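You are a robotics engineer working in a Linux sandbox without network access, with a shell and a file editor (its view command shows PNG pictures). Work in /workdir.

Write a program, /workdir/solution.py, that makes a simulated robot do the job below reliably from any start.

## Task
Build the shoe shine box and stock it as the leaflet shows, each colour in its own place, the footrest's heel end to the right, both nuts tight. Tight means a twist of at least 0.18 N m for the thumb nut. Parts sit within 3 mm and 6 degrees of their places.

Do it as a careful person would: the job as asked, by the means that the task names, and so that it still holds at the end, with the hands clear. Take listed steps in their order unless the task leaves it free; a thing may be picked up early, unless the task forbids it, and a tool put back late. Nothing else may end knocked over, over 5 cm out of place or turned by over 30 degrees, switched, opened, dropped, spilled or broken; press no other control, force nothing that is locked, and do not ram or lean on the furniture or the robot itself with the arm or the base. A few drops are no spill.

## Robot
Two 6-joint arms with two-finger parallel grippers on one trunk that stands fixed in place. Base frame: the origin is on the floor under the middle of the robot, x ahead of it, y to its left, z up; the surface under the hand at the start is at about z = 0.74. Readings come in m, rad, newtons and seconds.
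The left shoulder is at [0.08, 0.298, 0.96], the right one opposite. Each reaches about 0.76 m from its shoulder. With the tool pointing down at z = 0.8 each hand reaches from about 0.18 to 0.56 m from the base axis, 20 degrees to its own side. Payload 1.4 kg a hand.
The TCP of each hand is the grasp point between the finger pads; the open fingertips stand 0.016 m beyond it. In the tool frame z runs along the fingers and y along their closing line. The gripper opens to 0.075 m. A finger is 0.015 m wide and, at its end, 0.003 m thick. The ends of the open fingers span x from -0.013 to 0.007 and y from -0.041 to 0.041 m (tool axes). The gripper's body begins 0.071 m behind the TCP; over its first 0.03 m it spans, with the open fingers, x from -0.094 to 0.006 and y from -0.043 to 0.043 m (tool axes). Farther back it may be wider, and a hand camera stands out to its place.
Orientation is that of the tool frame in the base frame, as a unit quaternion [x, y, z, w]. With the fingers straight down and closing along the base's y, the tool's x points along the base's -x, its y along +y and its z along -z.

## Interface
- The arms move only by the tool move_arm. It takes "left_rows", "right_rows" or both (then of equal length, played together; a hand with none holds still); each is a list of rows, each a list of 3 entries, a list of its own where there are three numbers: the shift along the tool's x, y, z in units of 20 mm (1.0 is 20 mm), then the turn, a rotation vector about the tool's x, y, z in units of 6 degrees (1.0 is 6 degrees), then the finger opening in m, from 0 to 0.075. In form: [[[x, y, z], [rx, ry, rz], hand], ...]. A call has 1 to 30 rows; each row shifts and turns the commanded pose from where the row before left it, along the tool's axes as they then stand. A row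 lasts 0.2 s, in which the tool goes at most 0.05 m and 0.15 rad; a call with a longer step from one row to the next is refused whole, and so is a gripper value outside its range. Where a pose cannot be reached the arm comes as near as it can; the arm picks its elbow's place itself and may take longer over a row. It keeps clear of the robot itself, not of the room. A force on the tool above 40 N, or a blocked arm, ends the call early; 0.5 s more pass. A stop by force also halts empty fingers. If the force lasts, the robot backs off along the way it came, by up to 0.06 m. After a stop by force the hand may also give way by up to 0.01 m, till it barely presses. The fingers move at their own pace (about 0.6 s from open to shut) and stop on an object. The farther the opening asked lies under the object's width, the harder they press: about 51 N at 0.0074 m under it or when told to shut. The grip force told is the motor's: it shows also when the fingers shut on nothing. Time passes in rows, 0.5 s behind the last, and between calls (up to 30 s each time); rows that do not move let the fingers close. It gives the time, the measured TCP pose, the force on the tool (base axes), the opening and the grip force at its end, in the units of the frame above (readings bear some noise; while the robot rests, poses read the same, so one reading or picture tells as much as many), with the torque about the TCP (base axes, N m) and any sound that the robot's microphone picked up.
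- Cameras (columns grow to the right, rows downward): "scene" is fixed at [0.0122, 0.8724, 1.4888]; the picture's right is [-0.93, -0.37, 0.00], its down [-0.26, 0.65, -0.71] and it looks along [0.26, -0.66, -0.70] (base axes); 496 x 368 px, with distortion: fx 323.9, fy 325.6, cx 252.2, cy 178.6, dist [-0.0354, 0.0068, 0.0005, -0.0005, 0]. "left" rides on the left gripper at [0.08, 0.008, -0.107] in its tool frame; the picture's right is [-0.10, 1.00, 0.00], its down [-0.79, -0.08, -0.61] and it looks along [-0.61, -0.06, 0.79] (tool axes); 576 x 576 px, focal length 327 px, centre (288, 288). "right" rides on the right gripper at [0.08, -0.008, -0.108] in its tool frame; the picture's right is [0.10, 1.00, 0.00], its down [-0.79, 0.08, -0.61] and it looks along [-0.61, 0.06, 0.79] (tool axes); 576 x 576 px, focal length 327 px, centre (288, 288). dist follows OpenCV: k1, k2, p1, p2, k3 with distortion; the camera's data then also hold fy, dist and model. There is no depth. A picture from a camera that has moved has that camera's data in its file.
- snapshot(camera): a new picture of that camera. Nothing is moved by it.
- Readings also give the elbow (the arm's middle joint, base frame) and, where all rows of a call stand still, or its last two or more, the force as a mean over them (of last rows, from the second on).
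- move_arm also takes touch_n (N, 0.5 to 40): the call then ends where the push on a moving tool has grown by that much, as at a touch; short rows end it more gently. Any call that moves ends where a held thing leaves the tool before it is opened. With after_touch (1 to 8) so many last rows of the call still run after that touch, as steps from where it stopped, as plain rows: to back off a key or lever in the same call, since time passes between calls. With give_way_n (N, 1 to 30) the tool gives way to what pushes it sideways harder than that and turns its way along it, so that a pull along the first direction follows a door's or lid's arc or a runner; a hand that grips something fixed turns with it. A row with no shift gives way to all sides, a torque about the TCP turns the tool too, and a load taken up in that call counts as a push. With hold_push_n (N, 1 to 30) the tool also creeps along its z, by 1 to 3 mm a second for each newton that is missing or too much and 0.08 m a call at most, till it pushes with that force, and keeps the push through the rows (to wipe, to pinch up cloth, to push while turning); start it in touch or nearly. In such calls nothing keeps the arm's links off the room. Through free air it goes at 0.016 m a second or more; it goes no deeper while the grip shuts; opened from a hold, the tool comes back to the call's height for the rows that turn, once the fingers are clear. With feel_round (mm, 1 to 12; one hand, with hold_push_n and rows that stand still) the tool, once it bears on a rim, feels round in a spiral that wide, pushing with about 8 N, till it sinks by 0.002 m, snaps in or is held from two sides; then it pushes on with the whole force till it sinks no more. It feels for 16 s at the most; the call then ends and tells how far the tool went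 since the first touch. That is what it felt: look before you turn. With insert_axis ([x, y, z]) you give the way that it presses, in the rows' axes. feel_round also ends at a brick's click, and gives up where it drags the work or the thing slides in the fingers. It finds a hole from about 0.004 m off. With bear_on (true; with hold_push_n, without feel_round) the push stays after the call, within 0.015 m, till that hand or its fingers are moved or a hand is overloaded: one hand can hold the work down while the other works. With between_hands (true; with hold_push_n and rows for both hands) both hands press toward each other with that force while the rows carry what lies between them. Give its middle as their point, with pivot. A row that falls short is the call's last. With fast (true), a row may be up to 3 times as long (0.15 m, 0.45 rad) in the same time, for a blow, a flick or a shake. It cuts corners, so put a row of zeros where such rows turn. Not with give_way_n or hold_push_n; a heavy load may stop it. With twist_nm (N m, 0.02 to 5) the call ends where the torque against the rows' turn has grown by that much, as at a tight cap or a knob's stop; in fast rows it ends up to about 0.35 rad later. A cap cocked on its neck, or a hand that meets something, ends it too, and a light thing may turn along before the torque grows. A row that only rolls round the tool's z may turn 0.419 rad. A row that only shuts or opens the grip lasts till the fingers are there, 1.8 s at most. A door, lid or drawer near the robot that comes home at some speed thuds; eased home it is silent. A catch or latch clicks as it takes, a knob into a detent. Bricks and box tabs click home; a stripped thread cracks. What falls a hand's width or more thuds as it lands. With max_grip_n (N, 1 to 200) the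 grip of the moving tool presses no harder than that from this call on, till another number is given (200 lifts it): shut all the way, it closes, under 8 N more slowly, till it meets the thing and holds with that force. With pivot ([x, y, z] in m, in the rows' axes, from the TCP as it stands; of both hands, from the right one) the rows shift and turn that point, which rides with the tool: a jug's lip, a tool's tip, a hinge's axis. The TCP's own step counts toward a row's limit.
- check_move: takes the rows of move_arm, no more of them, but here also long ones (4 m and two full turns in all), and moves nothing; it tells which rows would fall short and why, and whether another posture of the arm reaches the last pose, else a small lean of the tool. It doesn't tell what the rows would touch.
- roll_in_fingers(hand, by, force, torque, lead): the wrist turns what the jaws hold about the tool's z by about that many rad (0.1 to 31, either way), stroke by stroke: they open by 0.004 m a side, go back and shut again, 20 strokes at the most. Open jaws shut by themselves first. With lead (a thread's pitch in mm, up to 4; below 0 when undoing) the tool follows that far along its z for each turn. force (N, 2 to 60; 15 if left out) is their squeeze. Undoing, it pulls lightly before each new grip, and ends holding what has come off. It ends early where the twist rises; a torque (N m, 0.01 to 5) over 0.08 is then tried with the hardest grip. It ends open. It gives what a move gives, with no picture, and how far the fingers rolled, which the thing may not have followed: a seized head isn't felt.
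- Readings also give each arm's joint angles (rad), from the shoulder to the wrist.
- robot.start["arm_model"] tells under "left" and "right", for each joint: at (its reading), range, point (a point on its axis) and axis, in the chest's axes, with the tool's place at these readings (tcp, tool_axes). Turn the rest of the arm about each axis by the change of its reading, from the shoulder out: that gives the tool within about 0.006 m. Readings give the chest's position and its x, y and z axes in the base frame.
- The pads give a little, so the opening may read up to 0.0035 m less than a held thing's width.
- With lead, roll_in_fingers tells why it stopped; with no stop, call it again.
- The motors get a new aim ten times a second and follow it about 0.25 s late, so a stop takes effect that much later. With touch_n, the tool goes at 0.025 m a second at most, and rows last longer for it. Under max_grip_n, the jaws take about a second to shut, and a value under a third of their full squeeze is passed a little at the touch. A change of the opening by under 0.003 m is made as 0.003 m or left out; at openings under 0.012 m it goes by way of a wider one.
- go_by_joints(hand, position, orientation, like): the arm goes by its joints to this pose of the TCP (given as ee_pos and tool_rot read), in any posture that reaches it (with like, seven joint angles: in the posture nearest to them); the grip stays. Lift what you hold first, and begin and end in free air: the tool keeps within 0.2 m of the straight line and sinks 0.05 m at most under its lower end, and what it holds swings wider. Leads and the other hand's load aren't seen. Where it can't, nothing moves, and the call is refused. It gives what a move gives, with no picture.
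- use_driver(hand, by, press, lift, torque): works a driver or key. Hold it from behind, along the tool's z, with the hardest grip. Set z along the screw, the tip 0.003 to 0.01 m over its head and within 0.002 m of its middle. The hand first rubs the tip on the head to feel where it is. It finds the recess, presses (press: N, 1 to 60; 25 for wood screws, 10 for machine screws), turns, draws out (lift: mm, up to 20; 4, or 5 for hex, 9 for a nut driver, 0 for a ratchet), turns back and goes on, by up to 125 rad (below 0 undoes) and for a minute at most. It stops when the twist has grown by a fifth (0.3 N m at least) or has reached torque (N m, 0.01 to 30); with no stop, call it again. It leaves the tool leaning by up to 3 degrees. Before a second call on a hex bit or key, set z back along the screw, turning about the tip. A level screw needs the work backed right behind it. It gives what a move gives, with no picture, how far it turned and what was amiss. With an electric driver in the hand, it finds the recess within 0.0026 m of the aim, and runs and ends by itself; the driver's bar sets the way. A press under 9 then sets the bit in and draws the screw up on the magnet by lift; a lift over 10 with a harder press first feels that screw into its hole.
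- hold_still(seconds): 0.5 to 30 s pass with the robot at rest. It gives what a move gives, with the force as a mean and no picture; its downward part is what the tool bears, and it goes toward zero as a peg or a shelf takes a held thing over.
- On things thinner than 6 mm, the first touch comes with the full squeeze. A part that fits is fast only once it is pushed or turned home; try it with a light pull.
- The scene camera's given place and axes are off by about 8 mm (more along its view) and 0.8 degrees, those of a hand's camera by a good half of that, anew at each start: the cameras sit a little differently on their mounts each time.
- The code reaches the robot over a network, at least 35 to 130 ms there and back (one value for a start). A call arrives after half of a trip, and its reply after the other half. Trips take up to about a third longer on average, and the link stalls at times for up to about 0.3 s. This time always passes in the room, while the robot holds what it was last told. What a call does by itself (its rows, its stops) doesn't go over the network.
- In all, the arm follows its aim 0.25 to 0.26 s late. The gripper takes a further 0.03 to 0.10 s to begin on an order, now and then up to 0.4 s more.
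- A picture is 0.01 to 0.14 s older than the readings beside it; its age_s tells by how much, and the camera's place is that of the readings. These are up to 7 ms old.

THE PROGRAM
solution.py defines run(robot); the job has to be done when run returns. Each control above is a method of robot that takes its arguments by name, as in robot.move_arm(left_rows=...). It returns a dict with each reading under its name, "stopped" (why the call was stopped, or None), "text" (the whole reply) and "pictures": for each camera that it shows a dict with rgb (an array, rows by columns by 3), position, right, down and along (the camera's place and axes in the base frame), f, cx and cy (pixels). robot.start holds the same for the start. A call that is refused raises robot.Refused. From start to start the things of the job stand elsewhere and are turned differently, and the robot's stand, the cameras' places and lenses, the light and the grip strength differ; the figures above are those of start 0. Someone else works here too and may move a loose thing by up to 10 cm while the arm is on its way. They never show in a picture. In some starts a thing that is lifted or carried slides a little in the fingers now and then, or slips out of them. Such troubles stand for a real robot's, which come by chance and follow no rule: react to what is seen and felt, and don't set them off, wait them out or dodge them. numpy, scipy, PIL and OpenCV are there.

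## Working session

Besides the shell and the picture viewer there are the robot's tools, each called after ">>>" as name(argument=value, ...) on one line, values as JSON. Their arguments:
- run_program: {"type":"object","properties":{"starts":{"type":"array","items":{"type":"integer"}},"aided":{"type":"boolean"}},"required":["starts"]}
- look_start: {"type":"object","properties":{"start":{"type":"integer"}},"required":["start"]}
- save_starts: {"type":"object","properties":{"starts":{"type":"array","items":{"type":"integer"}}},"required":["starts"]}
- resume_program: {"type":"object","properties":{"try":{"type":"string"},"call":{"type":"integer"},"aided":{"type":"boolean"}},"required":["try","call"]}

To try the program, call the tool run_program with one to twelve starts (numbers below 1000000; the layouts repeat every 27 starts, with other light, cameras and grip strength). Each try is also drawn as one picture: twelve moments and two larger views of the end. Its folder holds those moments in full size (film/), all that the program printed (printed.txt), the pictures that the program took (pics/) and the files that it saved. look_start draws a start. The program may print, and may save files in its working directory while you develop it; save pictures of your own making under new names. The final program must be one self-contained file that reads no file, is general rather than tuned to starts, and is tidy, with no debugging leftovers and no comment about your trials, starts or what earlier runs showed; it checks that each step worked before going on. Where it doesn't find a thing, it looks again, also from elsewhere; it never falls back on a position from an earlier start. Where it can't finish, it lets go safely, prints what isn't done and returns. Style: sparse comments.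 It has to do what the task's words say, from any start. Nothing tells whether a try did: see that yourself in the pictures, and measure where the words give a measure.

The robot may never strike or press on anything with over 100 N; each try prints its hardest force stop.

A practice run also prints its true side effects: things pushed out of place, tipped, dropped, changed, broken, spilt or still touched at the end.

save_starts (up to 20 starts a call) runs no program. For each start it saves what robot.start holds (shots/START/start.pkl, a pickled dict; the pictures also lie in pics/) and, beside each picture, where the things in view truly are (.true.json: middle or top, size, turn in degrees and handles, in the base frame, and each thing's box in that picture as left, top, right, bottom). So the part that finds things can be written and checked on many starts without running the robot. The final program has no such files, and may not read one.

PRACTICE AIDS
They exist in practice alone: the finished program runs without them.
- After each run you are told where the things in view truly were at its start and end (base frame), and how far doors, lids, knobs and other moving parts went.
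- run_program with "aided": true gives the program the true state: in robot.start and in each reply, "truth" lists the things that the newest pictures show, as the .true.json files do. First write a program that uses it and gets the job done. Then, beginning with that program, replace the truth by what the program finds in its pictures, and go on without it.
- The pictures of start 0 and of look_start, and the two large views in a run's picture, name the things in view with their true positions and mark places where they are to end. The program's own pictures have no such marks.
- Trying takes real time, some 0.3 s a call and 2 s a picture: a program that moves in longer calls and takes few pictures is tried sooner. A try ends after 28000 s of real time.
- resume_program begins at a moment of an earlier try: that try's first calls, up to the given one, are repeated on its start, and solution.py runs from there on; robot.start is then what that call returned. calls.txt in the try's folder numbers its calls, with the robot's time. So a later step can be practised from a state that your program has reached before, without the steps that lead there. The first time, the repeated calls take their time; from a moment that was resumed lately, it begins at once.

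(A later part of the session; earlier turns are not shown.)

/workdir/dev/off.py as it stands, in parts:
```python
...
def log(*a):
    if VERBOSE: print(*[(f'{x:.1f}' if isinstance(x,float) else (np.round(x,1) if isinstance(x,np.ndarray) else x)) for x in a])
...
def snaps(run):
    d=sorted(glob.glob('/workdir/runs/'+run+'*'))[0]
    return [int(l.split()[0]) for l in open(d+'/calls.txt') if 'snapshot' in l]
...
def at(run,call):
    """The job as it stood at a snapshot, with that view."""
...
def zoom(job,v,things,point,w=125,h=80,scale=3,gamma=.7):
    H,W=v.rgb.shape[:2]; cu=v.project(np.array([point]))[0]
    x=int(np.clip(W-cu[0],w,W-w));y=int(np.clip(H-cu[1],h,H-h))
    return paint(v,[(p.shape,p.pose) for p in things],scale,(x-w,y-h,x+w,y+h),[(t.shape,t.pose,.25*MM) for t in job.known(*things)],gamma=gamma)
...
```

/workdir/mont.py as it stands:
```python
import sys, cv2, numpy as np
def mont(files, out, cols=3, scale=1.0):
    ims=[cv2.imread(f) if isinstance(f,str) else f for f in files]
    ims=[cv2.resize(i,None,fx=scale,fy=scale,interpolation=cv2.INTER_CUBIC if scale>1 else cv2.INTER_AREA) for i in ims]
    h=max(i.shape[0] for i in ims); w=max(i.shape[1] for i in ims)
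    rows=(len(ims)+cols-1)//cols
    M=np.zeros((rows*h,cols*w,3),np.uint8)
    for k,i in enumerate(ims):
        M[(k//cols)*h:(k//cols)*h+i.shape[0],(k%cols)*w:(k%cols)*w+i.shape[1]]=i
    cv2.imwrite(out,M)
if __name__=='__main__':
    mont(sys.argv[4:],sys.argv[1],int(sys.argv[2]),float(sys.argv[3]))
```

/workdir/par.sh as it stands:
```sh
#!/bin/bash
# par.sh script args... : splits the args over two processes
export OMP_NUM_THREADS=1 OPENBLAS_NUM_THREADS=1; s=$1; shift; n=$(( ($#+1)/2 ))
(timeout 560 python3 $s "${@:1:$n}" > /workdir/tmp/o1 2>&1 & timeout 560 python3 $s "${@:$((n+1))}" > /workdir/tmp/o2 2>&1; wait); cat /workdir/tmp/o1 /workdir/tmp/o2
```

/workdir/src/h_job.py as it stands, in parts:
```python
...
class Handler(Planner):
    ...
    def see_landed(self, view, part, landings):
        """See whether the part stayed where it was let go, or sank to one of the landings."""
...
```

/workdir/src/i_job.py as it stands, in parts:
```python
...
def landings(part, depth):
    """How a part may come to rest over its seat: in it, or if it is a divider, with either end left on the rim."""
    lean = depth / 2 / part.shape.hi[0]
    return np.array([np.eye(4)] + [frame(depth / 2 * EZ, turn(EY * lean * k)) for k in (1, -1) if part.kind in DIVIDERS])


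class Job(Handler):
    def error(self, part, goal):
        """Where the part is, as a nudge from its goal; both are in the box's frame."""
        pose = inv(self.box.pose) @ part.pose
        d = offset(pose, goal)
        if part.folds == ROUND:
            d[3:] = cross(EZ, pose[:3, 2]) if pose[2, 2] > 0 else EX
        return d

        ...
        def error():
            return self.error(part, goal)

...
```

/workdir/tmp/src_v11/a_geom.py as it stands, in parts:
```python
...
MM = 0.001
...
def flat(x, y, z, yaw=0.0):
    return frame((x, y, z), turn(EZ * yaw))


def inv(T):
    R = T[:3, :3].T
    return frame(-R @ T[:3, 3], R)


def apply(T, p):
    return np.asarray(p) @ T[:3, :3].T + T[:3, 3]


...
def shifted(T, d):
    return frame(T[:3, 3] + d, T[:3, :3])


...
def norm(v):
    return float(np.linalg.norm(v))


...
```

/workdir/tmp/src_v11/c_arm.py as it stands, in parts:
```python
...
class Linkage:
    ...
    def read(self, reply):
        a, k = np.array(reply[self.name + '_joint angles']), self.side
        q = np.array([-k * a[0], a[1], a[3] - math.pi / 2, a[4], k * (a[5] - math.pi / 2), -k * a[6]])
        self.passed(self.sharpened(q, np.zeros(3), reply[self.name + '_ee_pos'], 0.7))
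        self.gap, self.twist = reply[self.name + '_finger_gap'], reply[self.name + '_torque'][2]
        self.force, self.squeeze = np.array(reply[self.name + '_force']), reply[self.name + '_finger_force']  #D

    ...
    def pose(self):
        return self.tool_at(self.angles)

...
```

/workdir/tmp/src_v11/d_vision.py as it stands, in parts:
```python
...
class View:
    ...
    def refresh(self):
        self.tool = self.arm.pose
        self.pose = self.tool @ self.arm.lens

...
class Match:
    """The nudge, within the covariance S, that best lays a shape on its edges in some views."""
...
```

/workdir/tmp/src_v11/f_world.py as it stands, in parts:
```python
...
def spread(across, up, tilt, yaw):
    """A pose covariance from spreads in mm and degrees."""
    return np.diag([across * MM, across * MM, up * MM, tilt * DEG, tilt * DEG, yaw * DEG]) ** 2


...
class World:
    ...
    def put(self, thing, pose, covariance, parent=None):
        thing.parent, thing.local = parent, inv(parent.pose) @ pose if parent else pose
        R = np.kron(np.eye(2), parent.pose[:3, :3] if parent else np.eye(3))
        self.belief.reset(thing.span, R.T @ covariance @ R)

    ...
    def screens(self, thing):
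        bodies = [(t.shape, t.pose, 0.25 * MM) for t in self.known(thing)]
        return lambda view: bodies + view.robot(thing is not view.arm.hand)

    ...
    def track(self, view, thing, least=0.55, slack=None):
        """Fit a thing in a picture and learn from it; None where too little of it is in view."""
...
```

```bash
cd /workdir; for n in 039_start152 039_start156 039_start197 040_start161 040_start164 040_start166 040_start169 040_start160 040_start165 040_start159; do echo $n; grep -h "RECHECK black brush" runs/$n/log.txt | tail -2; done; cat src/d_vision.py | sed -n 1,260p
```

```text
039_start152
[515] RECHECK black brush 0.66 0.67 n 316 [-0.2 -0.3  0.1 -9.6  3.  -0.3]
[769] RECHECK black brush 0.74 0.73 n 102 [ -0.5  -0.4   0.1 -10.3  12.4  -1.6]
039_start156
[543] RECHECK black brush 0.58 0.62 n 311 [ -0.5  -0.4   0.2 -16.6   5.3 -18.6]
[802] RECHECK black brush 0.73 0.80 n 129 [ -2.   -1.2   1.2 -25.   27.4 -16.3]
039_start197
[507] RECHECK black brush 0.59 0.60 n 356 [-1.   0.9 -0.1 28.4 23.9  5.8]
[831] RECHECK black brush 0.52 0.55 n 247 [-0.7 -0.3  0.2  7.2 13.5 -2.3]
040_start161
[603] RECHECK black brush 0.70 0.71 n 300 [-1.  -0.1 -0.1 -1.8 27.8 -5.9]
[926] RECHECK black brush 0.84 0.84 n 106 [-0.3 -0.   0.1 -1.1  7.8 -2.4]
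040_start164
[495] RECHECK black brush 0.58 0.64 n 311 [ -0.6   0.    1.4 -10.9 -15.7  -8.9]
[767] RECHECK black brush 0.65 0.60 n 198 [ -1.8  -1.3   1.7 -39.1 -44.5 -11.7]
040_start166
[519] RECHECK black brush 0.72 0.66 n 306 [  0.3   1.1  -1.6  43.3 -37.3  22.7]
[831] RECHECK black brush 0.72 0.68 n 177 [-0.6  0.7 -0.6 27.5 14.  -4. ]
040_start169
[521] RECHECK black brush 0.72 0.74 n 288 [  0.7   0.3  -0.   15.5 -19.2   2.8]
[809] RECHECK black brush 0.70 0.75 n 105 [ -0.6  -0.7   1.2 -14.3   3.    0.9]
040_start160
[514] RECHECK black brush 0.61 0.60 n 308 [-1.   0.3 -0.7  2.8 11.9 31.5]
[818] RECHECK black brush 0.61 0.64 n 96 [  0.4  -2.2  -2.8  11.3 -33.6   4.4]
040_start165
[597] RECHECK black brush 0.62 0.65 n 320 [-1.8  0.2  0.8 -0.3 30.6  8.8]
[862] RECHECK black brush 0.61 0.73 n 168 [-1.2 -1.   1.2 12.6  2.9  9.4]
040_start159
[606] RECHECK black brush 0.54 0.55 n 311 [-0.7  0.4 -0.1 14.2 21.6 -1.1]
[853] RECHECK black brush 0.69 0.69 n 166 [-0.2 -0.2  0.1 -8.3  5.3 -2.6]


# ---------------------------------------------------------------- pictures

LINEAR = ((np.arange(256) / 255) ** 2.2).astype(np.float32)
BINS, ROWS = 8, 400

# Colours as logarithms, relative to the table's: brightness, red over blue, and green over both.
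PAINTS = {'table': (-0.1, 0.04, 0.02), 'tray': (-1.1, -0.44, 0.03), 'walnut': (-1.8, 1.06, -0.1), 'beech': (-1.05, 1.08, 0.12),
          'brass': (-1.2, 2.03, 0.6), 'black': (-2.5, -0.14, -0.04), 'chestnut': (-1.8, 1.31, -0.12), 'mocha': (-1.6, 0.75, -0.11),
          'oxblood': (-1.55, 1.56, -0.92), 'cream': (0.2, 0.2, 0.07), 'white': (-0.25, -0.21, -0.05), 'teal': (-1.35, -1.56, 0.55),
          'green': (-1.9, -0.49, 0.9), 'blue': (-1.9, -1.62, -0.22), 'bristle': (-1.2, 0.45, 0.09)}
TONES = np.array([[1 / 3, 1, -0.5], [1 / 3, 0, 1], [1 / 3, -1, -0.5]], np.float32)
TONE_LOW, TONE_STEP, TONE_COUNT = np.array([-4.2, -2.6, -1.5]), np.array([0.3, 0.05, 0.025]), (20, 112, 120)


def bell(x, width):
    return np.exp(-0.5 * (x / width) ** 2) / width


@cache
def paint_density(paint):
    """How often a paint shows in each cell of colour, given shade and gloss."""
    cells = TONE_LOW + (np.indices(TONE_COUNT).reshape(3, -1).T + 0.5) * TONE_STEP
    bright, *hue = PAINTS[paint]
    full, way = norm(hue), unit(hue)
    along, across = cells[:, 1:] @ way, cells[:, 1:] @ (-way[1], way[0])
    faded = sum(w * bell(along - k * full, 0.07 + 0.11 * full) for k, w in ((0.35, 0.08), (0.7, 0.22), (1.1, 0.7)))
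    return (bell(cells[:, 0] - bright, 0.85) * bell(across, 0.035 + 0.035 * full) * faded).astype(np.float32)


@cache
def paint_table(paint):
    """For each cell of colour, the chance that it is this paint rather than the background."""
    rivals = sum(paint_density(p) * (0.5 if p in ('table', 'tray') else 0.06) for p in PAINTS if p != paint)
    return paint_density(paint) / (paint_density(paint) + rivals + 0.2)


def table_colour(views):
    pixels = np.vstack([v.light[4::8, 4::8].reshape(-1, 3) for v in views])
    pale = pixels[pixels.min(1) > 0.5 * pixels.max(1)]
    return np.median(pale[pale.sum(1) > np.median(pale.sum(1))], axis=0)


class View:
    """A hand camera's picture, with where it was taken from and what of the robot stood in it."""

    def __init__(self, arm, picture, far_arm):
        self.arm, self.rgb = arm, np.asarray(picture['rgb'])[:ROWS]
        self.f, self.centre = picture['f'], np.array([picture['cx'], picture['cy']]) - 0.5
        self.size = np.array(self.rgb.shape[1::-1])
        self.light = cv2.GaussianBlur(LINEAR[self.rgb], (0, 0), 0.7)
        self.q, self.slack, self.gap = arm.q, arm.slack, arm.gap
        self.far_arm = far_arm
        self.refresh()

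    def refresh(self):
        self.tool = self.arm.pose
        self.pose = self.tool @ self.arm.lens

    def robot(self, hand=True):
        return [(make_hand(round(self.gap / MM)), self.tool, -1.2 * MM)] * hand + self.far_arm + [(make_trunk(0), np.eye(4), 0)]

    @property
    def eye(self):
        return self.pose[:3, 3]

    def project(self, points):
        x = (points - self.eye) @ self.pose[:3, :3]
        z = x[..., 2:]
        return np.where(z > 0.03, x[..., :2] / np.maximum(z, 0.03) * self.f + self.centre, -999.0)

    def rays(self, uv):
        return np.concatenate([(uv - self.centre) / self.f, np.ones_like(uv[..., :1])], -1) @ self.pose[:3, :3].T

    def within(self, uv, margin=3):
        return ((uv > margin) & (uv < self.size - 1 - margin)).all(-1)

    def sees(self, points, bodies, margin=3):
        """Which points are in the picture and behind neither the robot nor the (shape, pose, shrink) bodies."""
        ok = self.within(self.project(points), margin)
        for shape, pose, shrink in bodies:
            if ok.any():
                back = inv(pose)
                ok[ok] = ~shape.hides(apply(back, self.eye), apply(back, points[ok]), shrink)
        return ok

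    def flow(self, points, origin):
        """Pixel motion (n, 2, 6) of the points for a nudge about origin."""
        R = self.pose[:3, :3]
        x = (points - self.eye) @ R
        D = (R.T[None, :2] - (x[:, :2] / x[:, 2:])[:, :, None] * R.T[2]) * (self.f / x[:, 2])[:, None, None]
        return np.concatenate([D, cross((points - origin)[:, None], D)], 2)

    def normals(self, points, tangents):
        step = self.project(points + tangents * 1e-4) - self.project(points)
        return unit(step[..., ::-1] * (1, -1))

    @cached_property
    def edge_distance(self):
        """For each direction of edge, every pixel's distance to the nearest such edge, in quarter pixels."""
        image = cv2.GaussianBlur(self.light, (0, 0), 0.7) ** 0.45 * 255
        gx, gy = cv2.Sobel(image, cv2.CV_32F, 1, 0), cv2.Sobel(image, cv2.CV_32F, 0, 1)
        best = (gx * gx + gy * gy).argmax(2)[..., None]
        gx, gy = (np.take_along_axis(g, best, 2)[..., 0] for g in (gx, gy))
        edge = cv2.Canny(gx.astype(np.int16), gy.astype(np.int16), 14, 28, L2gradient=True) > 0
        way = np.arctan2(gy, gx) * (BINS / math.pi)
        maps = [cv2.distanceTransform((~(edge & (np.abs(wrap(way - k, BINS)) < 0.95))).astype(np.uint8), cv2.DIST_L2, 3)
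                for k in range(BINS)]
        return (np.minimum(maps, 63.75) * 4).astype(np.uint8)

    def closeness(self, uv, normals, spread):
        """From 0 to 1, how near each pixel is to an edge that runs across its normal."""
        way = np.rint(np.arctan2(normals[..., 1], normals[..., 0]) * (BINS / math.pi)).astype(int) % BINS
        u, v = (np.clip(uv[..., k] + 0.5, 0, self.size[k] - 1).astype(int) for k in (0, 1))
        return np.exp(-0.5 * (np.arange(256) / 4 / spread) ** 2).astype(np.float32)[self.edge_distance[way, v, u]]

    def edges_near(self, uv, normals, reach):
        """The offset along each normal of the likeliest edge within reach, and how clear it is."""
        s = np.arange(-reach - 1, reach + 1.01, 0.5)
        along = normals[:, ::-1] * (1, -1)
        grid = (uv[:, None, None] + normals[:, None, None] * s[:, None, None]
                + along[:, None, None] * np.array([[-1.0], [0], [1]])).reshape(len(uv), -1, 2).astype(np.float32)
        line = cv2.remap(self.light, grid, None, cv2.INTER_CUBIC, borderMode=cv2.BORDER_REPLICATE)
        line = line.reshape(len(uv), len(s), 3, 3).mean(2)
        slope = np.linalg.norm(line[:, 2:] - line[:, :-2], axis=2)
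        clear = (slope * 116 / (np.maximum(line[:, 1:-1].mean(2), 0) + 0.004) ** 0.55)[:, 1:-1]
        before, here, after, s = slope[:, :-2], slope[:, 1:-1], slope[:, 2:], s[2:-2]
        merit = np.where((here >= before) & (here > after), np.sqrt(clear) * np.exp(-0.5 * (s / (0.6 * reach)) ** 2), 0)
        at = np.arange(len(uv)), merit.argmax(1)
        bend = np.minimum(before[at] - 2 * here[at] + after[at], -1e-9)
        shift = s[at[1]] + np.clip(0.25 * (before[at] - after[at]) / bend, -0.3, 0.3)
        return shift, np.where((merit[at] > 0) & (clear[at] > 3), np.minimum(clear[at] / 12, 1), 0)

    @cached_property
    def cells(self):
        cell = ((np.log(self.light / self.arm.white + 0.015) @ TONES - TONE_LOW) / TONE_STEP).astype(np.int32)
        return np.ravel_multi_index(cell.transpose(2, 0, 1), TONE_COUNT, mode='clip').astype(np.int32)

    def likeness(self, *paints):
        return np.max([paint_table(p) for p in paints], axis=0)[self.cells]

    @cached_property
    def open_air(self):
        """Where the picture shows the table top and what stands on it."""
        rays = self.rays(np.indices(self.size // 4).T * 4 + 1.5).reshape(-1, 3)
        ends = self.eye + rays * ((TABLE - self.eye[2]) / np.minimum(rays[:, 2:], -0.15))
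        free = self.sees(ends, self.robot(), 0) & (rays[:, 2] < -0.15)
        free = cv2.erode(free.reshape(self.size[::-1] // 4).astype(np.float32), np.ones((3, 3)))
        return cv2.resize(free, tuple(self.size.tolist()))

    def evidence(self, thing, known):
        """Per pixel, the logarithm of its likeness to the thing's paints times a weight, and that weight."""
        weight, like = self.open_air.copy(), self.likeness(*thing.paints)
        for other in (t for t in known if t.paints):
            mask = np.zeros(weight.shape, np.uint8)
            for hull in other.shape.hulls:
                x = (apply(other.pose, hull) - self.eye) @ self.pose[:3, :3]
                if x[:, 2].min() > 0.02:
                    corners = cv2.convexHull(np.rint(x[:, :2] / x[:, 2:] * self.f + self.centre).astype(np.int32))
                    cv2.fillConvexPoly(mask, corners, 1)
                    cv2.polylines(mask, [corners], True, 1, 3)
            inside = mask > 0
            own = np.max([paint_table(p) for p in other.paints], axis=0)[self.cells[inside]]
            weight[inside] *= 1 - np.minimum(1, 2.5 * own)
        return np.dstack([np.log(0.2 + cv2.GaussianBlur(like, (0, 0), 1.2)) * weight, weight])

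    def on_plane(self, image, corner, cell, size):
        """The image as it falls on a grid in the xy plane of the corner's frame."""
        K = np.array([[self.f, 0, self.centre[0]], [0, self.f, self.centre[1]], [0, 0, 1]])
        H = K @ self.pose[:3, :3].T @ np.c_[corner[:3, :2] * cell, corner[:3, 3] - self.eye]
        return cv2.warpPerspective(image, H, size, flags=cv2.INTER_LINEAR | cv2.WARP_INVERSE_MAP)

    def patches(self, shape, pose, bodies):
        """For each paint of a shape, the pixels that should show it."""
        uv = self.project(apply(pose, np.vstack(shape.hulls)))
        lo, hi = np.clip([uv.min(0), uv.max(0)], 4, self.size - 5).astype(int)
        step = int(math.sqrt(np.prod(hi - lo) / 500)) + 1
        uv = np.mgrid[lo[0]:hi[0]:step, lo[1]:hi[1]:step].reshape(2, -1).T
        if not len(uv):
            return []
        back, rays = inv(pose), self.rays(uv.astype(float))
        depths = shape.entry(apply(back, self.eye), apply(back, self.eye + rays), 0.7 * MM)
        hit = np.isfinite(depths.min(0))
        hit[hit] = self.sees(self.eye + rays[hit] * depths.min(0)[hit, None], bodies)
        paints = np.array([p or '' for p in shape.paints])[depths.argmin(0)]
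        return [(p, tuple(uv[hit & (paints == p)].T[::-1])) for p in set(paints[hit]) if p]


class Outline:
    """The edges of a shape that a view should show, for finding the nudge that lays them on the picture."""

    def __init__(self, view, shape, pose, others):
        self.view, self.origin = view, pose[:3, 3]
        p, t, w = shape.outline(apply(inv(pose), view.eye))
        p, t = apply(pose, p), t @ pose[:3, :3].T
        ok = w > 0
        ok[ok] = view.sees(p[ok], [(shape, pose, 0.25 * MM)] + others)
        self.points, self.tangents, self.weights = p[ok], t[ok], w[ok]
        self.count = float(self.weights.sum())
        if self.count:
            self.uv, self.flow = view.project(self.points), view.flow(self.points, self.origin)
            self.normals = view.normals(self.points, self.tangents)

    def metric(self):
        return np.einsum('nij,nik->jk', self.flow, self.flow) / len(self.flow)

    def score(self, nudges, spread, most=140):
        k = slice(None, None, len(self.uv) // most + 1)
        uv = self.uv[k] + (nudges @ self.flow[k].reshape(-1, 6).T).reshape(len(nudges), -1, 2)
        near = np.where(self.view.within(uv, 1), self.view.closeness(uv, self.normals[k], spread), 0.3)
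        return near @ self.weights[k] / self.weights[k].sum()

    def equations(self, reach):
        """Normal equations for a further nudge, and the weight of the edges that were met closely."""
        shift, clear = self.view.edges_near(self.uv, self.normals, reach)
        J = np.einsum('ni,nij->nj', self.normals, self.flow)
        w = self.weights * clear / (1 + (shift / (0.25 * reach)) ** 2)
        met = float(self.weights @ (np.minimum(2 * clear, 1) * np.exp(-0.5 * (shift / 0.7) ** 2)))
        w *= min(1, 0.1 + 12 / max(w.sum(), 1)) / 0.35 ** 2
        return J.T @ (J * w[:, None]), J.T @ (w * shift), met


class Match:
    """The nudge, within the covariance S, that best lays a shape on its edges in some views."""

    def __init__(self, views, shape, pose, S, others):
        self.views, self.shape, self.start, self.S, self.others = views, shape, pose, S, others
        self.quality = self.count = self.surprise = 0.0
        self.nudge = np.zeros(6)
        best = None
        for guess in self._guesses():
            trial = self._settle(guess)
            if trial and (best is None or trial[0] > best[0]):
                best = trial
        if best:
            _, self.quality, self.count, self.surprise, self.nudge, self.H, self.g = best
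        self.pose, self.enough = nudged(pose, self.nudge), self.count >= min(25, 0.15 * shape.edges[:, 13].sum())

    def _outlines(self, d):
        pose = nudged(self.start, d)
        found = (Outline(v, self.shape, pose, self.others(v)) for v in self.views)
        return [o for o in found if o.count > 3]

    def _guesses(self):
        outlines = self._outlines(np.zeros(6))
        if not outlines:
            return []
        counts = np.array([o.count for o in outlines])
        counts /= counts.sum()
        metric = sum(o.metric() * c for o, c in zip(outlines, counts))
        values, vectors = np.linalg.eigh(self.S)
        root = vectors * np.sqrt(np.maximum(values, 0))
        gains, axes = np.linalg.eigh(root.T @ metric @ root)
        root, gains = root @ axes, np.sqrt(np.maximum(gains, 1e-9))
        if gains[-1] < 0.6:
            return [np.zeros(6)]
        rng = np.random.default_rng(0)
        radius = gains[-1]
        u = rng.normal(size=(int(np.clip(250 * radius, 300, 2500)), 6)) * np.minimum(1.4, 0.4 + 2.5 * gains / radius)
```

```bash
cd /workdir; grep -n -A16 "def make_brush" src/b_parts.py; for n in 040_start161 040_start166 040_start169; do awk '/PLAN black brush/{p=1} p&&/black brush|seen|low|tried/{print} /PLAN brown brush/{exit}' runs/$n/log.txt | grep -v glide | tail -14| cut -c1-140; echo; done; cat tmp/s19.py | head -40
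```

```text
152:def make_brush():
153-    s = Shape('own')
154-    s.block(-39, 39, -24, 24, 26, 48, 3.5)
155-    s.paint = None
156-    s.block(-35, 35, -20, 20, 0, 27, weight=0.15)
157-    return s.done()
158-
159-
160-def make_carton():
161-    s = Shape('own')
162-    s.block(-39, 39, -24, 24, 0, 64)
163-    return s.done()
164-
165-
166-def make_flask():
167-    s = Shape('white')
168-    s.block(-39, 39, -24, 24, 0, 63.5, 4)
[213] at grasp black brush [ 0.8 -1.8  1.7 -1.5 -4.8 -0.4]
[216] track right black brush q 0.81 n 66 s 3 [-0.   0.6 -1.3  5.2 -4.2 -5.4]
[218] track right black brush q 0.81 n 66 s 6 [ 0.1 -0.1  0.5  1.4  4.4  0.6]
[220] track right black brush q 0.83 n 67 s 1 [-0.   0.1 -0.1  3.3 -0.1 -0.4]
[220] low [ 0.6  0.4 38.1  0.6  3.  -4. ]
[224] tried [  2.9  -2.2  24.9 -16.  -11.2  -6.3] [ 1.3  2.2 -0.3]
[226] track right black brush q 0.89 n 65 s 1 [ 0.1 -0.2  0.4 -0.5  1.4  0.4]
[235] track right black brush q 0.83 n 62 s 5 [  0.   -1.2   1.4 -17.4   0.8  -2. ]
[235] seen [  1.9   0.4   0.2 -10.  -14.4  -6.4]
[237] track right black brush q 0.78 n 63 s 9 [ 0.2 -0.5  0.9  9.9  0.7  0.8]
[243] track right black brush q 0.92 n 64 s 2 [  0.   -0.9   1.2 -10.7  -0.4  -0.6]
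[243] seen [ 0.3  0.3  0.9 -2.7  0.8 -0.7]
[246] track right black brush q 0.89 n 88 s 0 [ 0.3  0.7  0.  -0.6  0.1 -0.7]
[246] RESULT black brush [-0.4  0.6  0.  -0.1 -0.5 -1.4]

[156] PLAN black brush 1.8 right [-2.9  0.  50. ] 48.0 21.0 (0, 0) False False
[160] track right black brush q 0.88 n 86 s 4 [  1.9  -0.1  -1.4   3.7 -16.5   0.7]
[161] at grasp black brush [ 0.5 -0.4  0.5 -0.2 -1.   1. ]
[164] track right black brush q 0.82 n 69 s 5 [ 1.6  0.3 -1.7  0.9  5.9 -2.6]
[166] track right black brush q 0.80 n 69 s 4 [-0.   0.6 -0.4 -3.2 -1.4 -1. ]
[168] track right black brush q 0.81 n 69 s 2 [-0.1  0.6 -0.5 -1.2 -1.  -0.8]
[168] low [-0.2 -0.1 39.   0.5  1.   5.2]
[174] tried [  1.5  -2.6  25.4 -15.9 -21.2   7.1] [-5.1 -6.2 -1.3]
[176] track right black brush q 0.82 n 64 s 1 [ 0.   0.4 -0.3 -1.1 -0.5  0.7]
[186] track right black brush q 0.78 n 59 s 10 [-0.  -1.  -0.  17.1 -1.  -0.1]
[186] seen [ 0.2 -0.3 -0.2 -5.2 20.3  6.2]
[189] track right black brush q 0.82 n 85 s 0 [ 0.2  0.3  0.1 -0.5  0.4 -2. ]
[189] RESULT black brush [-0.1 -0.1  0.  -0.3 -0.5  4.1]

[148] track right black brush q 0.80 n 70 s 2 [-0.1  1.  -0.9  0.3  0.1  1.1]
[150] track right black brush q 0.73 n 70 s 2 [-0.2  0.9 -0.8  0.6  1.1  1. ]
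[150] low [-1.   0.  38.1  1.2  2.6  6.1]
[152] tried [  0.9  -2.9  23.7 -15.3 -12.9   6.3] [-3.3 -3.9 -1.6]
[154] track right black brush q 0.83 n 66 s 2 [-0.   0.7 -0.6  0.5 -0.1 -0.1]
[163] track right black brush q 0.80 n 65 s 2 [  0.   -0.5   0.2 -12.8  -0.2  -2.2]
[163] seen [  1.9   1.6   0.9  10.3 -18.1   1.4]
[165] REFIT black brush q 0.65 -> 0.91 [-1.2  3.1 -2.2 45.9 10.2  7.9]
[165] track right black brush q 0.91 n 67 s 0 [-0.  -0.   0.  -0.1  0.5  0.6]
[167] track left black brush q 0.77 n 37 s 1 [ 0.1 -0.8  0.8 -0.6 -1.4 -1.2]
[173] track right black brush q 0.81 n 65 s 8 [ -0.1   0.8  -0.6 -11.4   0.8   0.2]
[173] seen [ 0.4 -1.3  0.3 -8.  -7.7 -1. ]
[176] track right black brush q 0.74 n 85 s 2 [ 0.5 -0.   0.2  0.7  0.1  6.7]
[176] RESULT black brush [ 0.3 -0.8  0.   0.   0.3  5. ]

exec(open('/workdir/dev/off.py').read())
VERBOSE=False; ims=[]
for a in sys.argv[1:]:
    run,c=a.split(':'); job,v=at(run,int(c)); p=[p for p in job.cargo if p.name=='black brush'][0]
    job.put(p,flat(*p.pose[:3,3],yaw_of(p.pose)),spread(1.3,.1,.1,1),job.box)
    seat=min(flat(-.08905,-.00025,.009)@p.twins,key=lambda T:norm(job.error(p,T))); print(a,'prior',job.error(p,seat)*1e3)
    job.see_landed(v,p,job.box.pose@seat@landings(p,.031)); print(job.error(p,seat)*1e3)
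    ims.append(zoom(job,v,[p],apply(p.pose,(0,0,.045)),70,85,3.7,.5))
while len(ims)%3: ims.append(0*ims[0])
h,w=min(i.shape[0] for i in ims),min(i.shape[1] for i in ims); ims=[i[:h,:w] for i in ims]
cv2.imwrite('/workdir/tmp/a.png',np.vstack([np.hstack(ims[i:i+3]) for i in range(0,len(ims),3)]))
```

```bash
cd /workdir; cat > tmp/s20.py <<'E'
exec(open('/workdir/dev/off.py').read())
VERBOSE=False; ims=[]; ims2=[]
for run,c,e in (('040_start161',246,(0,-2.3)),('040_start166',189,(0,-2.3)),('040_start169',176,(.8,-2.4))):
    job,v=at(run,int(c)); p=[p for p in job.cargo if p.name=='black brush'][0]
    seat=min(flat(-.08905,-.00025,.009)@p.twins,key=lambda T:norm(job.error(p,T))); print(run,'prior',job.error(p,seat)*1e3)
    job.see_landed(v,p,job.box.pose@seat@landings(p,.031)); print(job.error(p,seat)*1e3, apply(inv(job.box.pose),v.eye))
    ims.append(zoom(job,v,[p,job.box],apply(p.pose,(0,0,.045)),70,65,3.7,.5))
    job.put(p,job.box.pose@shifted(seat,np.r_[e,0]*MM),spread(1,1,1,1),job.box)
    ims2.append(zoom(job,v,[p],apply(p.pose,(0,0,.045)),70,65,3.7,.5))
ims+=ims2
h,w=min(i.shape[0] for i in ims),min(i.shape[1] for i in ims); ims=[i[:h,:w] for i in ims]
cv2.imwrite('/workdir/tmp/a.png',np.vstack([np.hstack(ims[i:i+3]) for i in range(0,len(ims),3)]))
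E
export OMP_NUM_THREADS=1; python3 tmp/s20.py
```

```text
040_start161 prior [ 0.32  0.26  0.    0.    0.   -0.69]
[-0.42  0.56  0.   -0.07 -0.52 -1.44] [-0.    0.01  0.2 ]
040_start166 prior [ 0.2  -0.32  0.    0.    0.    6.12]
[-0.13 -0.15  0.   -0.29 -0.52  4.06] [0.03 0.01 0.16]
040_start169 prior [ 0.42 -1.31  0.    0.    0.   -0.98]
[ 0.28 -0.81  0.    0.04  0.33  4.97] [0.02 0.   0.17]
```

View /workdir/tmp/a.png

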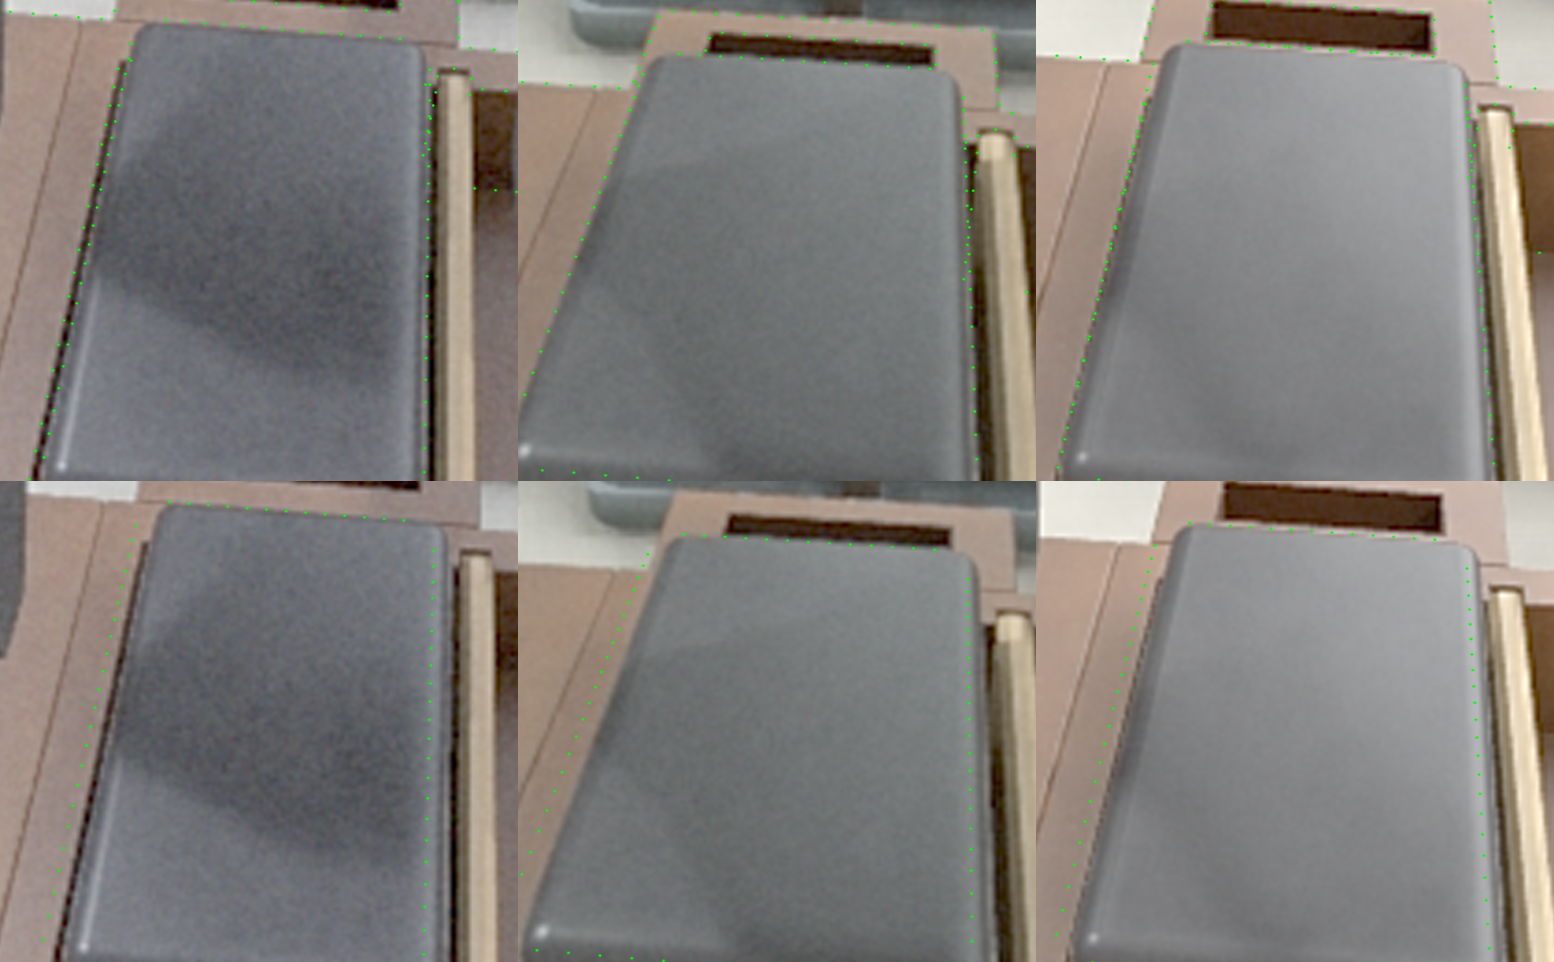

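```bash
cd /workdir; cat > tmp/s21.py <<'E'
exec(open('/workdir/dev/off.py').read())
VERBOSE=False
import re
for run in sys.argv[1:]:
    L=open(f'/workdir/runs/{run}/log.txt').read()
    c0=int(re.findall(r'\[(\d+)\] RESULT black brush',L)[-1]); c1=int(re.findall(r'\[(\d+)\] RESULT black dauber',L)[-1])
    print(run,*re.findall(r'PLAN (blue carton.*|flask.*|green carton.*|black jar.*)',L),sep='\n  ')
    for c in snaps(run):
        if not c0<=c<=c1: continue
        job,v=at(run,c); p=[p for p in job.cargo if p.name=='black brush'][0]
        if norm(v.eye-p.pose[:3,3])>.24: continue
        seat=min(flat(-.08905,-.00025,.009)@p.twins,key=lambda T:norm(job.error(p,T)))
        if not job.track(v,job.box,.45,spread(2,0,0,1)): continue
        v.refresh(); m=Match([v],p.shape,job.box.pose@seat,spread(2,.1,.1,2),job.screens(p))
        if m.count>40:
            p.local=inv(job.box.pose)@m.pose
            print('   ',c,v.arm.name,v.arm.held and v.arm.held.name,f'q {m.quality:.2f} n {m.count:.0f}',job.error(p,seat)[[0,1,5]]*1e3)
E
./par.sh tmp/s21.py 040_start161 040_start166 040_start169 039_start152 | cut -c1-110
```

```text
040_start161
  blue carton 1.8 right [ 2.9 -0.  49.5] 48.0 21.0 (5, 0) False False
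  blue carton 1.8 left [-1.   0.  55.9] 48.0 7.0 (0, 0) False False
  blue carton 1.8 right [ 1.  -0.  55.9] 48.0 7.0 (0, 0) False False
  flask 1.7 right [-3.8  0.  49.1] 48.0 28.0 (0, 0) False False
  green carton 1.8 right [ 2.9 -0.  49.5] 48.0 21.0 (0, 0) False False
  black jar 2.2 right [ 0.  0. 40.] 40.0 0.0 (0, 0) False False
    246 right None q 0.89 n 88 [-0.41  0.56 -1.27]
    300 right blue carton q 0.82 n 71 [-0.25  0.63 -1.23]
    302 right blue carton q 0.80 n 73 [-0.37  0.73  0.58]
    305 right blue carton q 0.80 n 54 [-0.48  0.77 -1.57]
    309 right blue carton q 0.74 n 50 [-0.64  0.77 -1.67]
    311 right blue carton q 0.73 n 51 [-0.59  0.66 -1.53]
    321 right blue carton q 0.75 n 52 [-0.81  0.69 -2.44]
    324 right None q 0.81 n 90 [  0.08  -2.12 -23.31]
    328 left None q 0.67 n 89 [  0.29  -2.17 -30.89]
    332 left blue carton q 0.75 n 66 [  0.26  -2.07 -17.81]
    336 left blue carton q 0.66 n 63 [  0.2   -1.61 -28.92]
    340 left blue carton q 0.72 n 57 [  0.13  -1.57 -30.32]
    350 left blue carton q 0.63 n 69 [  0.19  -1.73 -28.79]
    352 left blue carton q 0.65 n 72 [  0.21  -1.76 -27.64]
    357 left blue carton q 0.67 n 67 [  0.17  -1.74 -28.93]
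    360 left None q 0.68 n 86 [  0.21  -2.19 -24.81]
    364 right None q 0.74 n 89 [  0.12  -2.31 -32.72]
    368 right blue carton q 0.78 n 71 [  0.32  -1.94 -38.32]
    372 right blue carton q 0.74 n 73 [  0.3   -1.9  -39.72]
    375 right blue carton q 0.83 n 72 [  0.34  -2.   -30.98]
    384 right blue carton q 0.82 n 72 [  0.34  -1.88 -30.25]
    386 right blue carton q 0.85 n 72 [  0.3   -2.02 -29.19]
    399 right blue carton q 0.84 n 70 [  0.23  -1.93 -28.77]
    402 right None q 0.75 n 87 [  0.31  -2.1  -32.17]
    491 right brown jar q 0.72 n 75 [  0.26  -2.65 -26.32]
    500 right brown jar q 0.83 n 69 [  0.08  -2.37 -22.54]
    512 right oxblood jar q 0.83 n 41 [  0.37  -2.62 -26.42]
    522 right None q 0.75 n 43 [  0.48  -1.99 -28.92]
040_start166
  blue carton 1.5 right [-4.6  0.  48.6] 48.0 35.0 (0, 0) False False
  flask 1.8 right [-3.8  0.  55.1] 48.0 28.0 (0, 0) False False
  green carton 0.5 right [-33.6   0.   46.5] 48.0 56.0 (5, 0) [ 520. -300.  744.] False
  green carton 2.0 right [ 0.  0. 50.] 48.0 0.0 (0, 0) False False
  black jar 2.2 right [ 0.  0. 40.] 40.0 0.0 (0, 0) False False
    189 right None q 0.81 n 85 [-0.02  0.06  4.05]
    206 right brown brush q 0.77 n 48 [6.02 0.05 5.72]
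    219 right brown brush q 0.77 n 42 [-0.33  0.    4.74]
    257 right blue carton q 0.80 n 51 [-0.07  0.18 -0.87]
    259 right blue carton q 0.77 n 53 [ 0.01  0.24 -0.39]
    267 right blue carton q 0.80 n 50 [-0.23  0.06 -2.82]
    272 right blue carton q 0.82 n 47 [-1.19 -0.63 -1.09]
    274 right blue carton q 0.79 n 49 [-0.33 -0.19 -3.72]
    278 right blue carton q 0.81 n 46 [-0.82 -0.48 -3.72]
    281 right None q 0.73 n 61 [ -0.1   -1.13 -11.96]
    374 right black jar q 0.87 n 47 [ 0.09 -2.36 -7.29]
    376 right black jar q 0.83 n 48 [  0.26  -2.15 -17.05]
    386 right black jar q 0.78 n 51 [ 0.07 -1.57 -7.74]
    389 right None q 0.73 n 67 [-0.04 -2.03 -5.59]
    398 right brown jar q 0.74 n 86 [ 1.4  -2.46 -5.84]
    400 right brown jar q 0.74 n 70 [ 1.25 -1.98 -4.69]
    414 right brown jar q 0.82 n 51 [-0.3  -1.7  -9.89]
    417 right None q 0.65 n 70 [ 0.38 -1.93 -0.43]
    439 right None q 0.66 n 51 [  0.22  -2.13 -10.46]
    472 right black dauber q 0.69 n 83 [ 0.39 -1.81 -2.78]
    484 right black dauber q 0.75 n 70 [ 0.15 -1.59 -9.35]
    487 right None q 0.72 n 84 [ 0.32 -2.06 -5.54]
040_start169
  blue carton 1.7 right [ 3.8 -0.  49.1] 48.0 28.0 (0, 0) False False
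  blue carton 1.9 left [ 0.  0. 56.] 48.0 0.0 (0, 0) False False
  flask 2.1 right [-1.   0.  49.9] 48.0 7.0 (0, 0) False False
  green carton 1.0 right [-6.   0.  47.2] 48.0 49.0 (5, 0) [ 500. -280.  744.] False
  green carton 2.1 right [ 0.  0. 50.] 48.0 0.0 (0, 0) False False
  black jar 2.2 right [ 0.  0. 40.] 40.0 0.0 (0, 0) False False
    176 right None q 0.74 n 85 [ 0.5  -0.68  0.38]
    241 right blue carton q 0.79 n 66 [  0.48  -0.38 -10.7 ]
    243 right blue carton q 0.85 n 60 [  0.44  -0.18 -10.11]
    247 right blue carton q 0.82 n 49 [  0.37  -0.36 -13.09]
    257 right blue carton q 0.82 n 48 [ 0.35 -0.48 -7.71]
    259 right blue carton q 0.83 n 49 [ 0.55 -0.25 -5.9 ]
    265 right blue carton q 0.83 n 51 [ 0.59 -0.3  -8.29]
    268 right None q 0.85 n 78 [ 0.53 -0.36 -7.64]
    272 left None q 0.70 n 87 [ 0.94 -0.49 -8.52]
    276 left blue carton q 0.77 n 63 [ 0.9  -0.16 -6.85]
    280 left blue carton q 0.76 n 60 [ 0.8  -0.1  -3.62]
    284 left blue carton q 0.55 n 63 [ 0.86  0.06 -9.43]
    288 left blue carton q 0.63 n 63 [  0.91  -0.37 -12.3 ]
    290 left blue carton q 0.61 n 64 [ 0.84  0.15 -8.75]
    294 left blue carton q 0.72 n 64 [ 0.8  -0.6   0.76]
    297 left None q 0.66 n 86 [ 0.42 -2.56 18.02]
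    376 right black jar q 0.79 n 41 [ 0.11 -1.24  9.53]
    388 right None q 0.85 n 45 [ 0.06 -3.22 14.38]
    397 right brown jar q 0.63 n 87 [ 1.44 -2.52  1.24]
    399 right brown jar q 0.70 n 64 [ 0.43 -3.41 15.77]
    405 right brown jar q 0.81 n 59 [ 0.24 -2.69 11.7 ]
    408 right None q 0.62 n 84 [ 1.24 -2.46 -1.34]
    419 right oxblood jar q 0.67 n 45 [ 0.37 -2.02 10.69]
    436 right None q 0.62 n 53 [ 0.15 -2.27  3.44]
    481 right black dauber q 0.62 n 45 [ 0.22 -2.1   2.03]
039_start152
  blue carton 1.1 right [ 5.4 -0.  47.9] 48.0 42.0 (-5, 0) False False
  blue carton 1.8 left [ 0.  0. 56.] 48.0 0.0 (0, 0) False False
  flask 1.6 right [-4.6  0.  54.6] 48.0 35.0 (0, 0) False False
  green carton 1.3 right [-1.9  0.  49.8] 48.0 14.0 (-12, 0) False False
  black jar 2.2 right [ 0.  0. 40.] 40.0 0.0 (0, 0) False False
    184 right None q 0.87 n 85 [ 0.21 -1.84  2.64]
    206 right brown brush q 0.66 n 67 [ -0.07  -2.26 -10.94]
    251 right blue carton q 0.80 n 58 [ 0.16 -2.    3.62]
    253 right blue carton q 0.70 n 54 [-1.72 -2.22 13.72]
    257 right blue carton q 0.77 n 53 [-2.59 -2.69  9.4 ]
    265 right blue carton q 0.84 n 61 [ 0.45 -2.89  1.32]
    267 right blue carton q 0.78 n 56 [-1.77 -1.84 -5.03]
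    272 right blue carton q 0.68 n 55 [-2.   -1.94 -5.2 ]
    280 right blue carton q 0.79 n 55 [-3.46 -2.67  3.33]
    284 right blue carton q 0.84 n 51 [ 0.67 -2.9   4.44]
    287 right None q 0.75 n 61 [ 0.44 -2.19  0.67]
    291 left None q 0.79 n 88 [ 0.72 -2.18  5.08]
    295 left blue carton q 0.83 n 54 [ 0.64 -2.11  5.45]
    299 left blue carton q 0.75 n 60 [ 0.77 -3.45 -0.45]
    303 left blue carton q 0.78 n 66 [ 0.74 -2.31  6.88]
    310 left blue carton q 0.78 n 65 [ 0.73 -2.23  7.15]
    313 left None q 0.83 n 87 [ 0.72 -3.11  2.1 ]
    371 right black jar q 0.86 n 88 [ 0.34 -2.63  4.85]
    373 right black jar q 0.87 n 88 [ 0.32 -2.64  3.07]
    383 right black jar q 0.86 n 88 [ 0.44 -2.76  3.08]
    386 right None q 0.82 n 88 [ 0.47 -2.78  2.06]
    479 right black dauber q 0.75 n 44 [ 0.96 -2.72 11.17]
```

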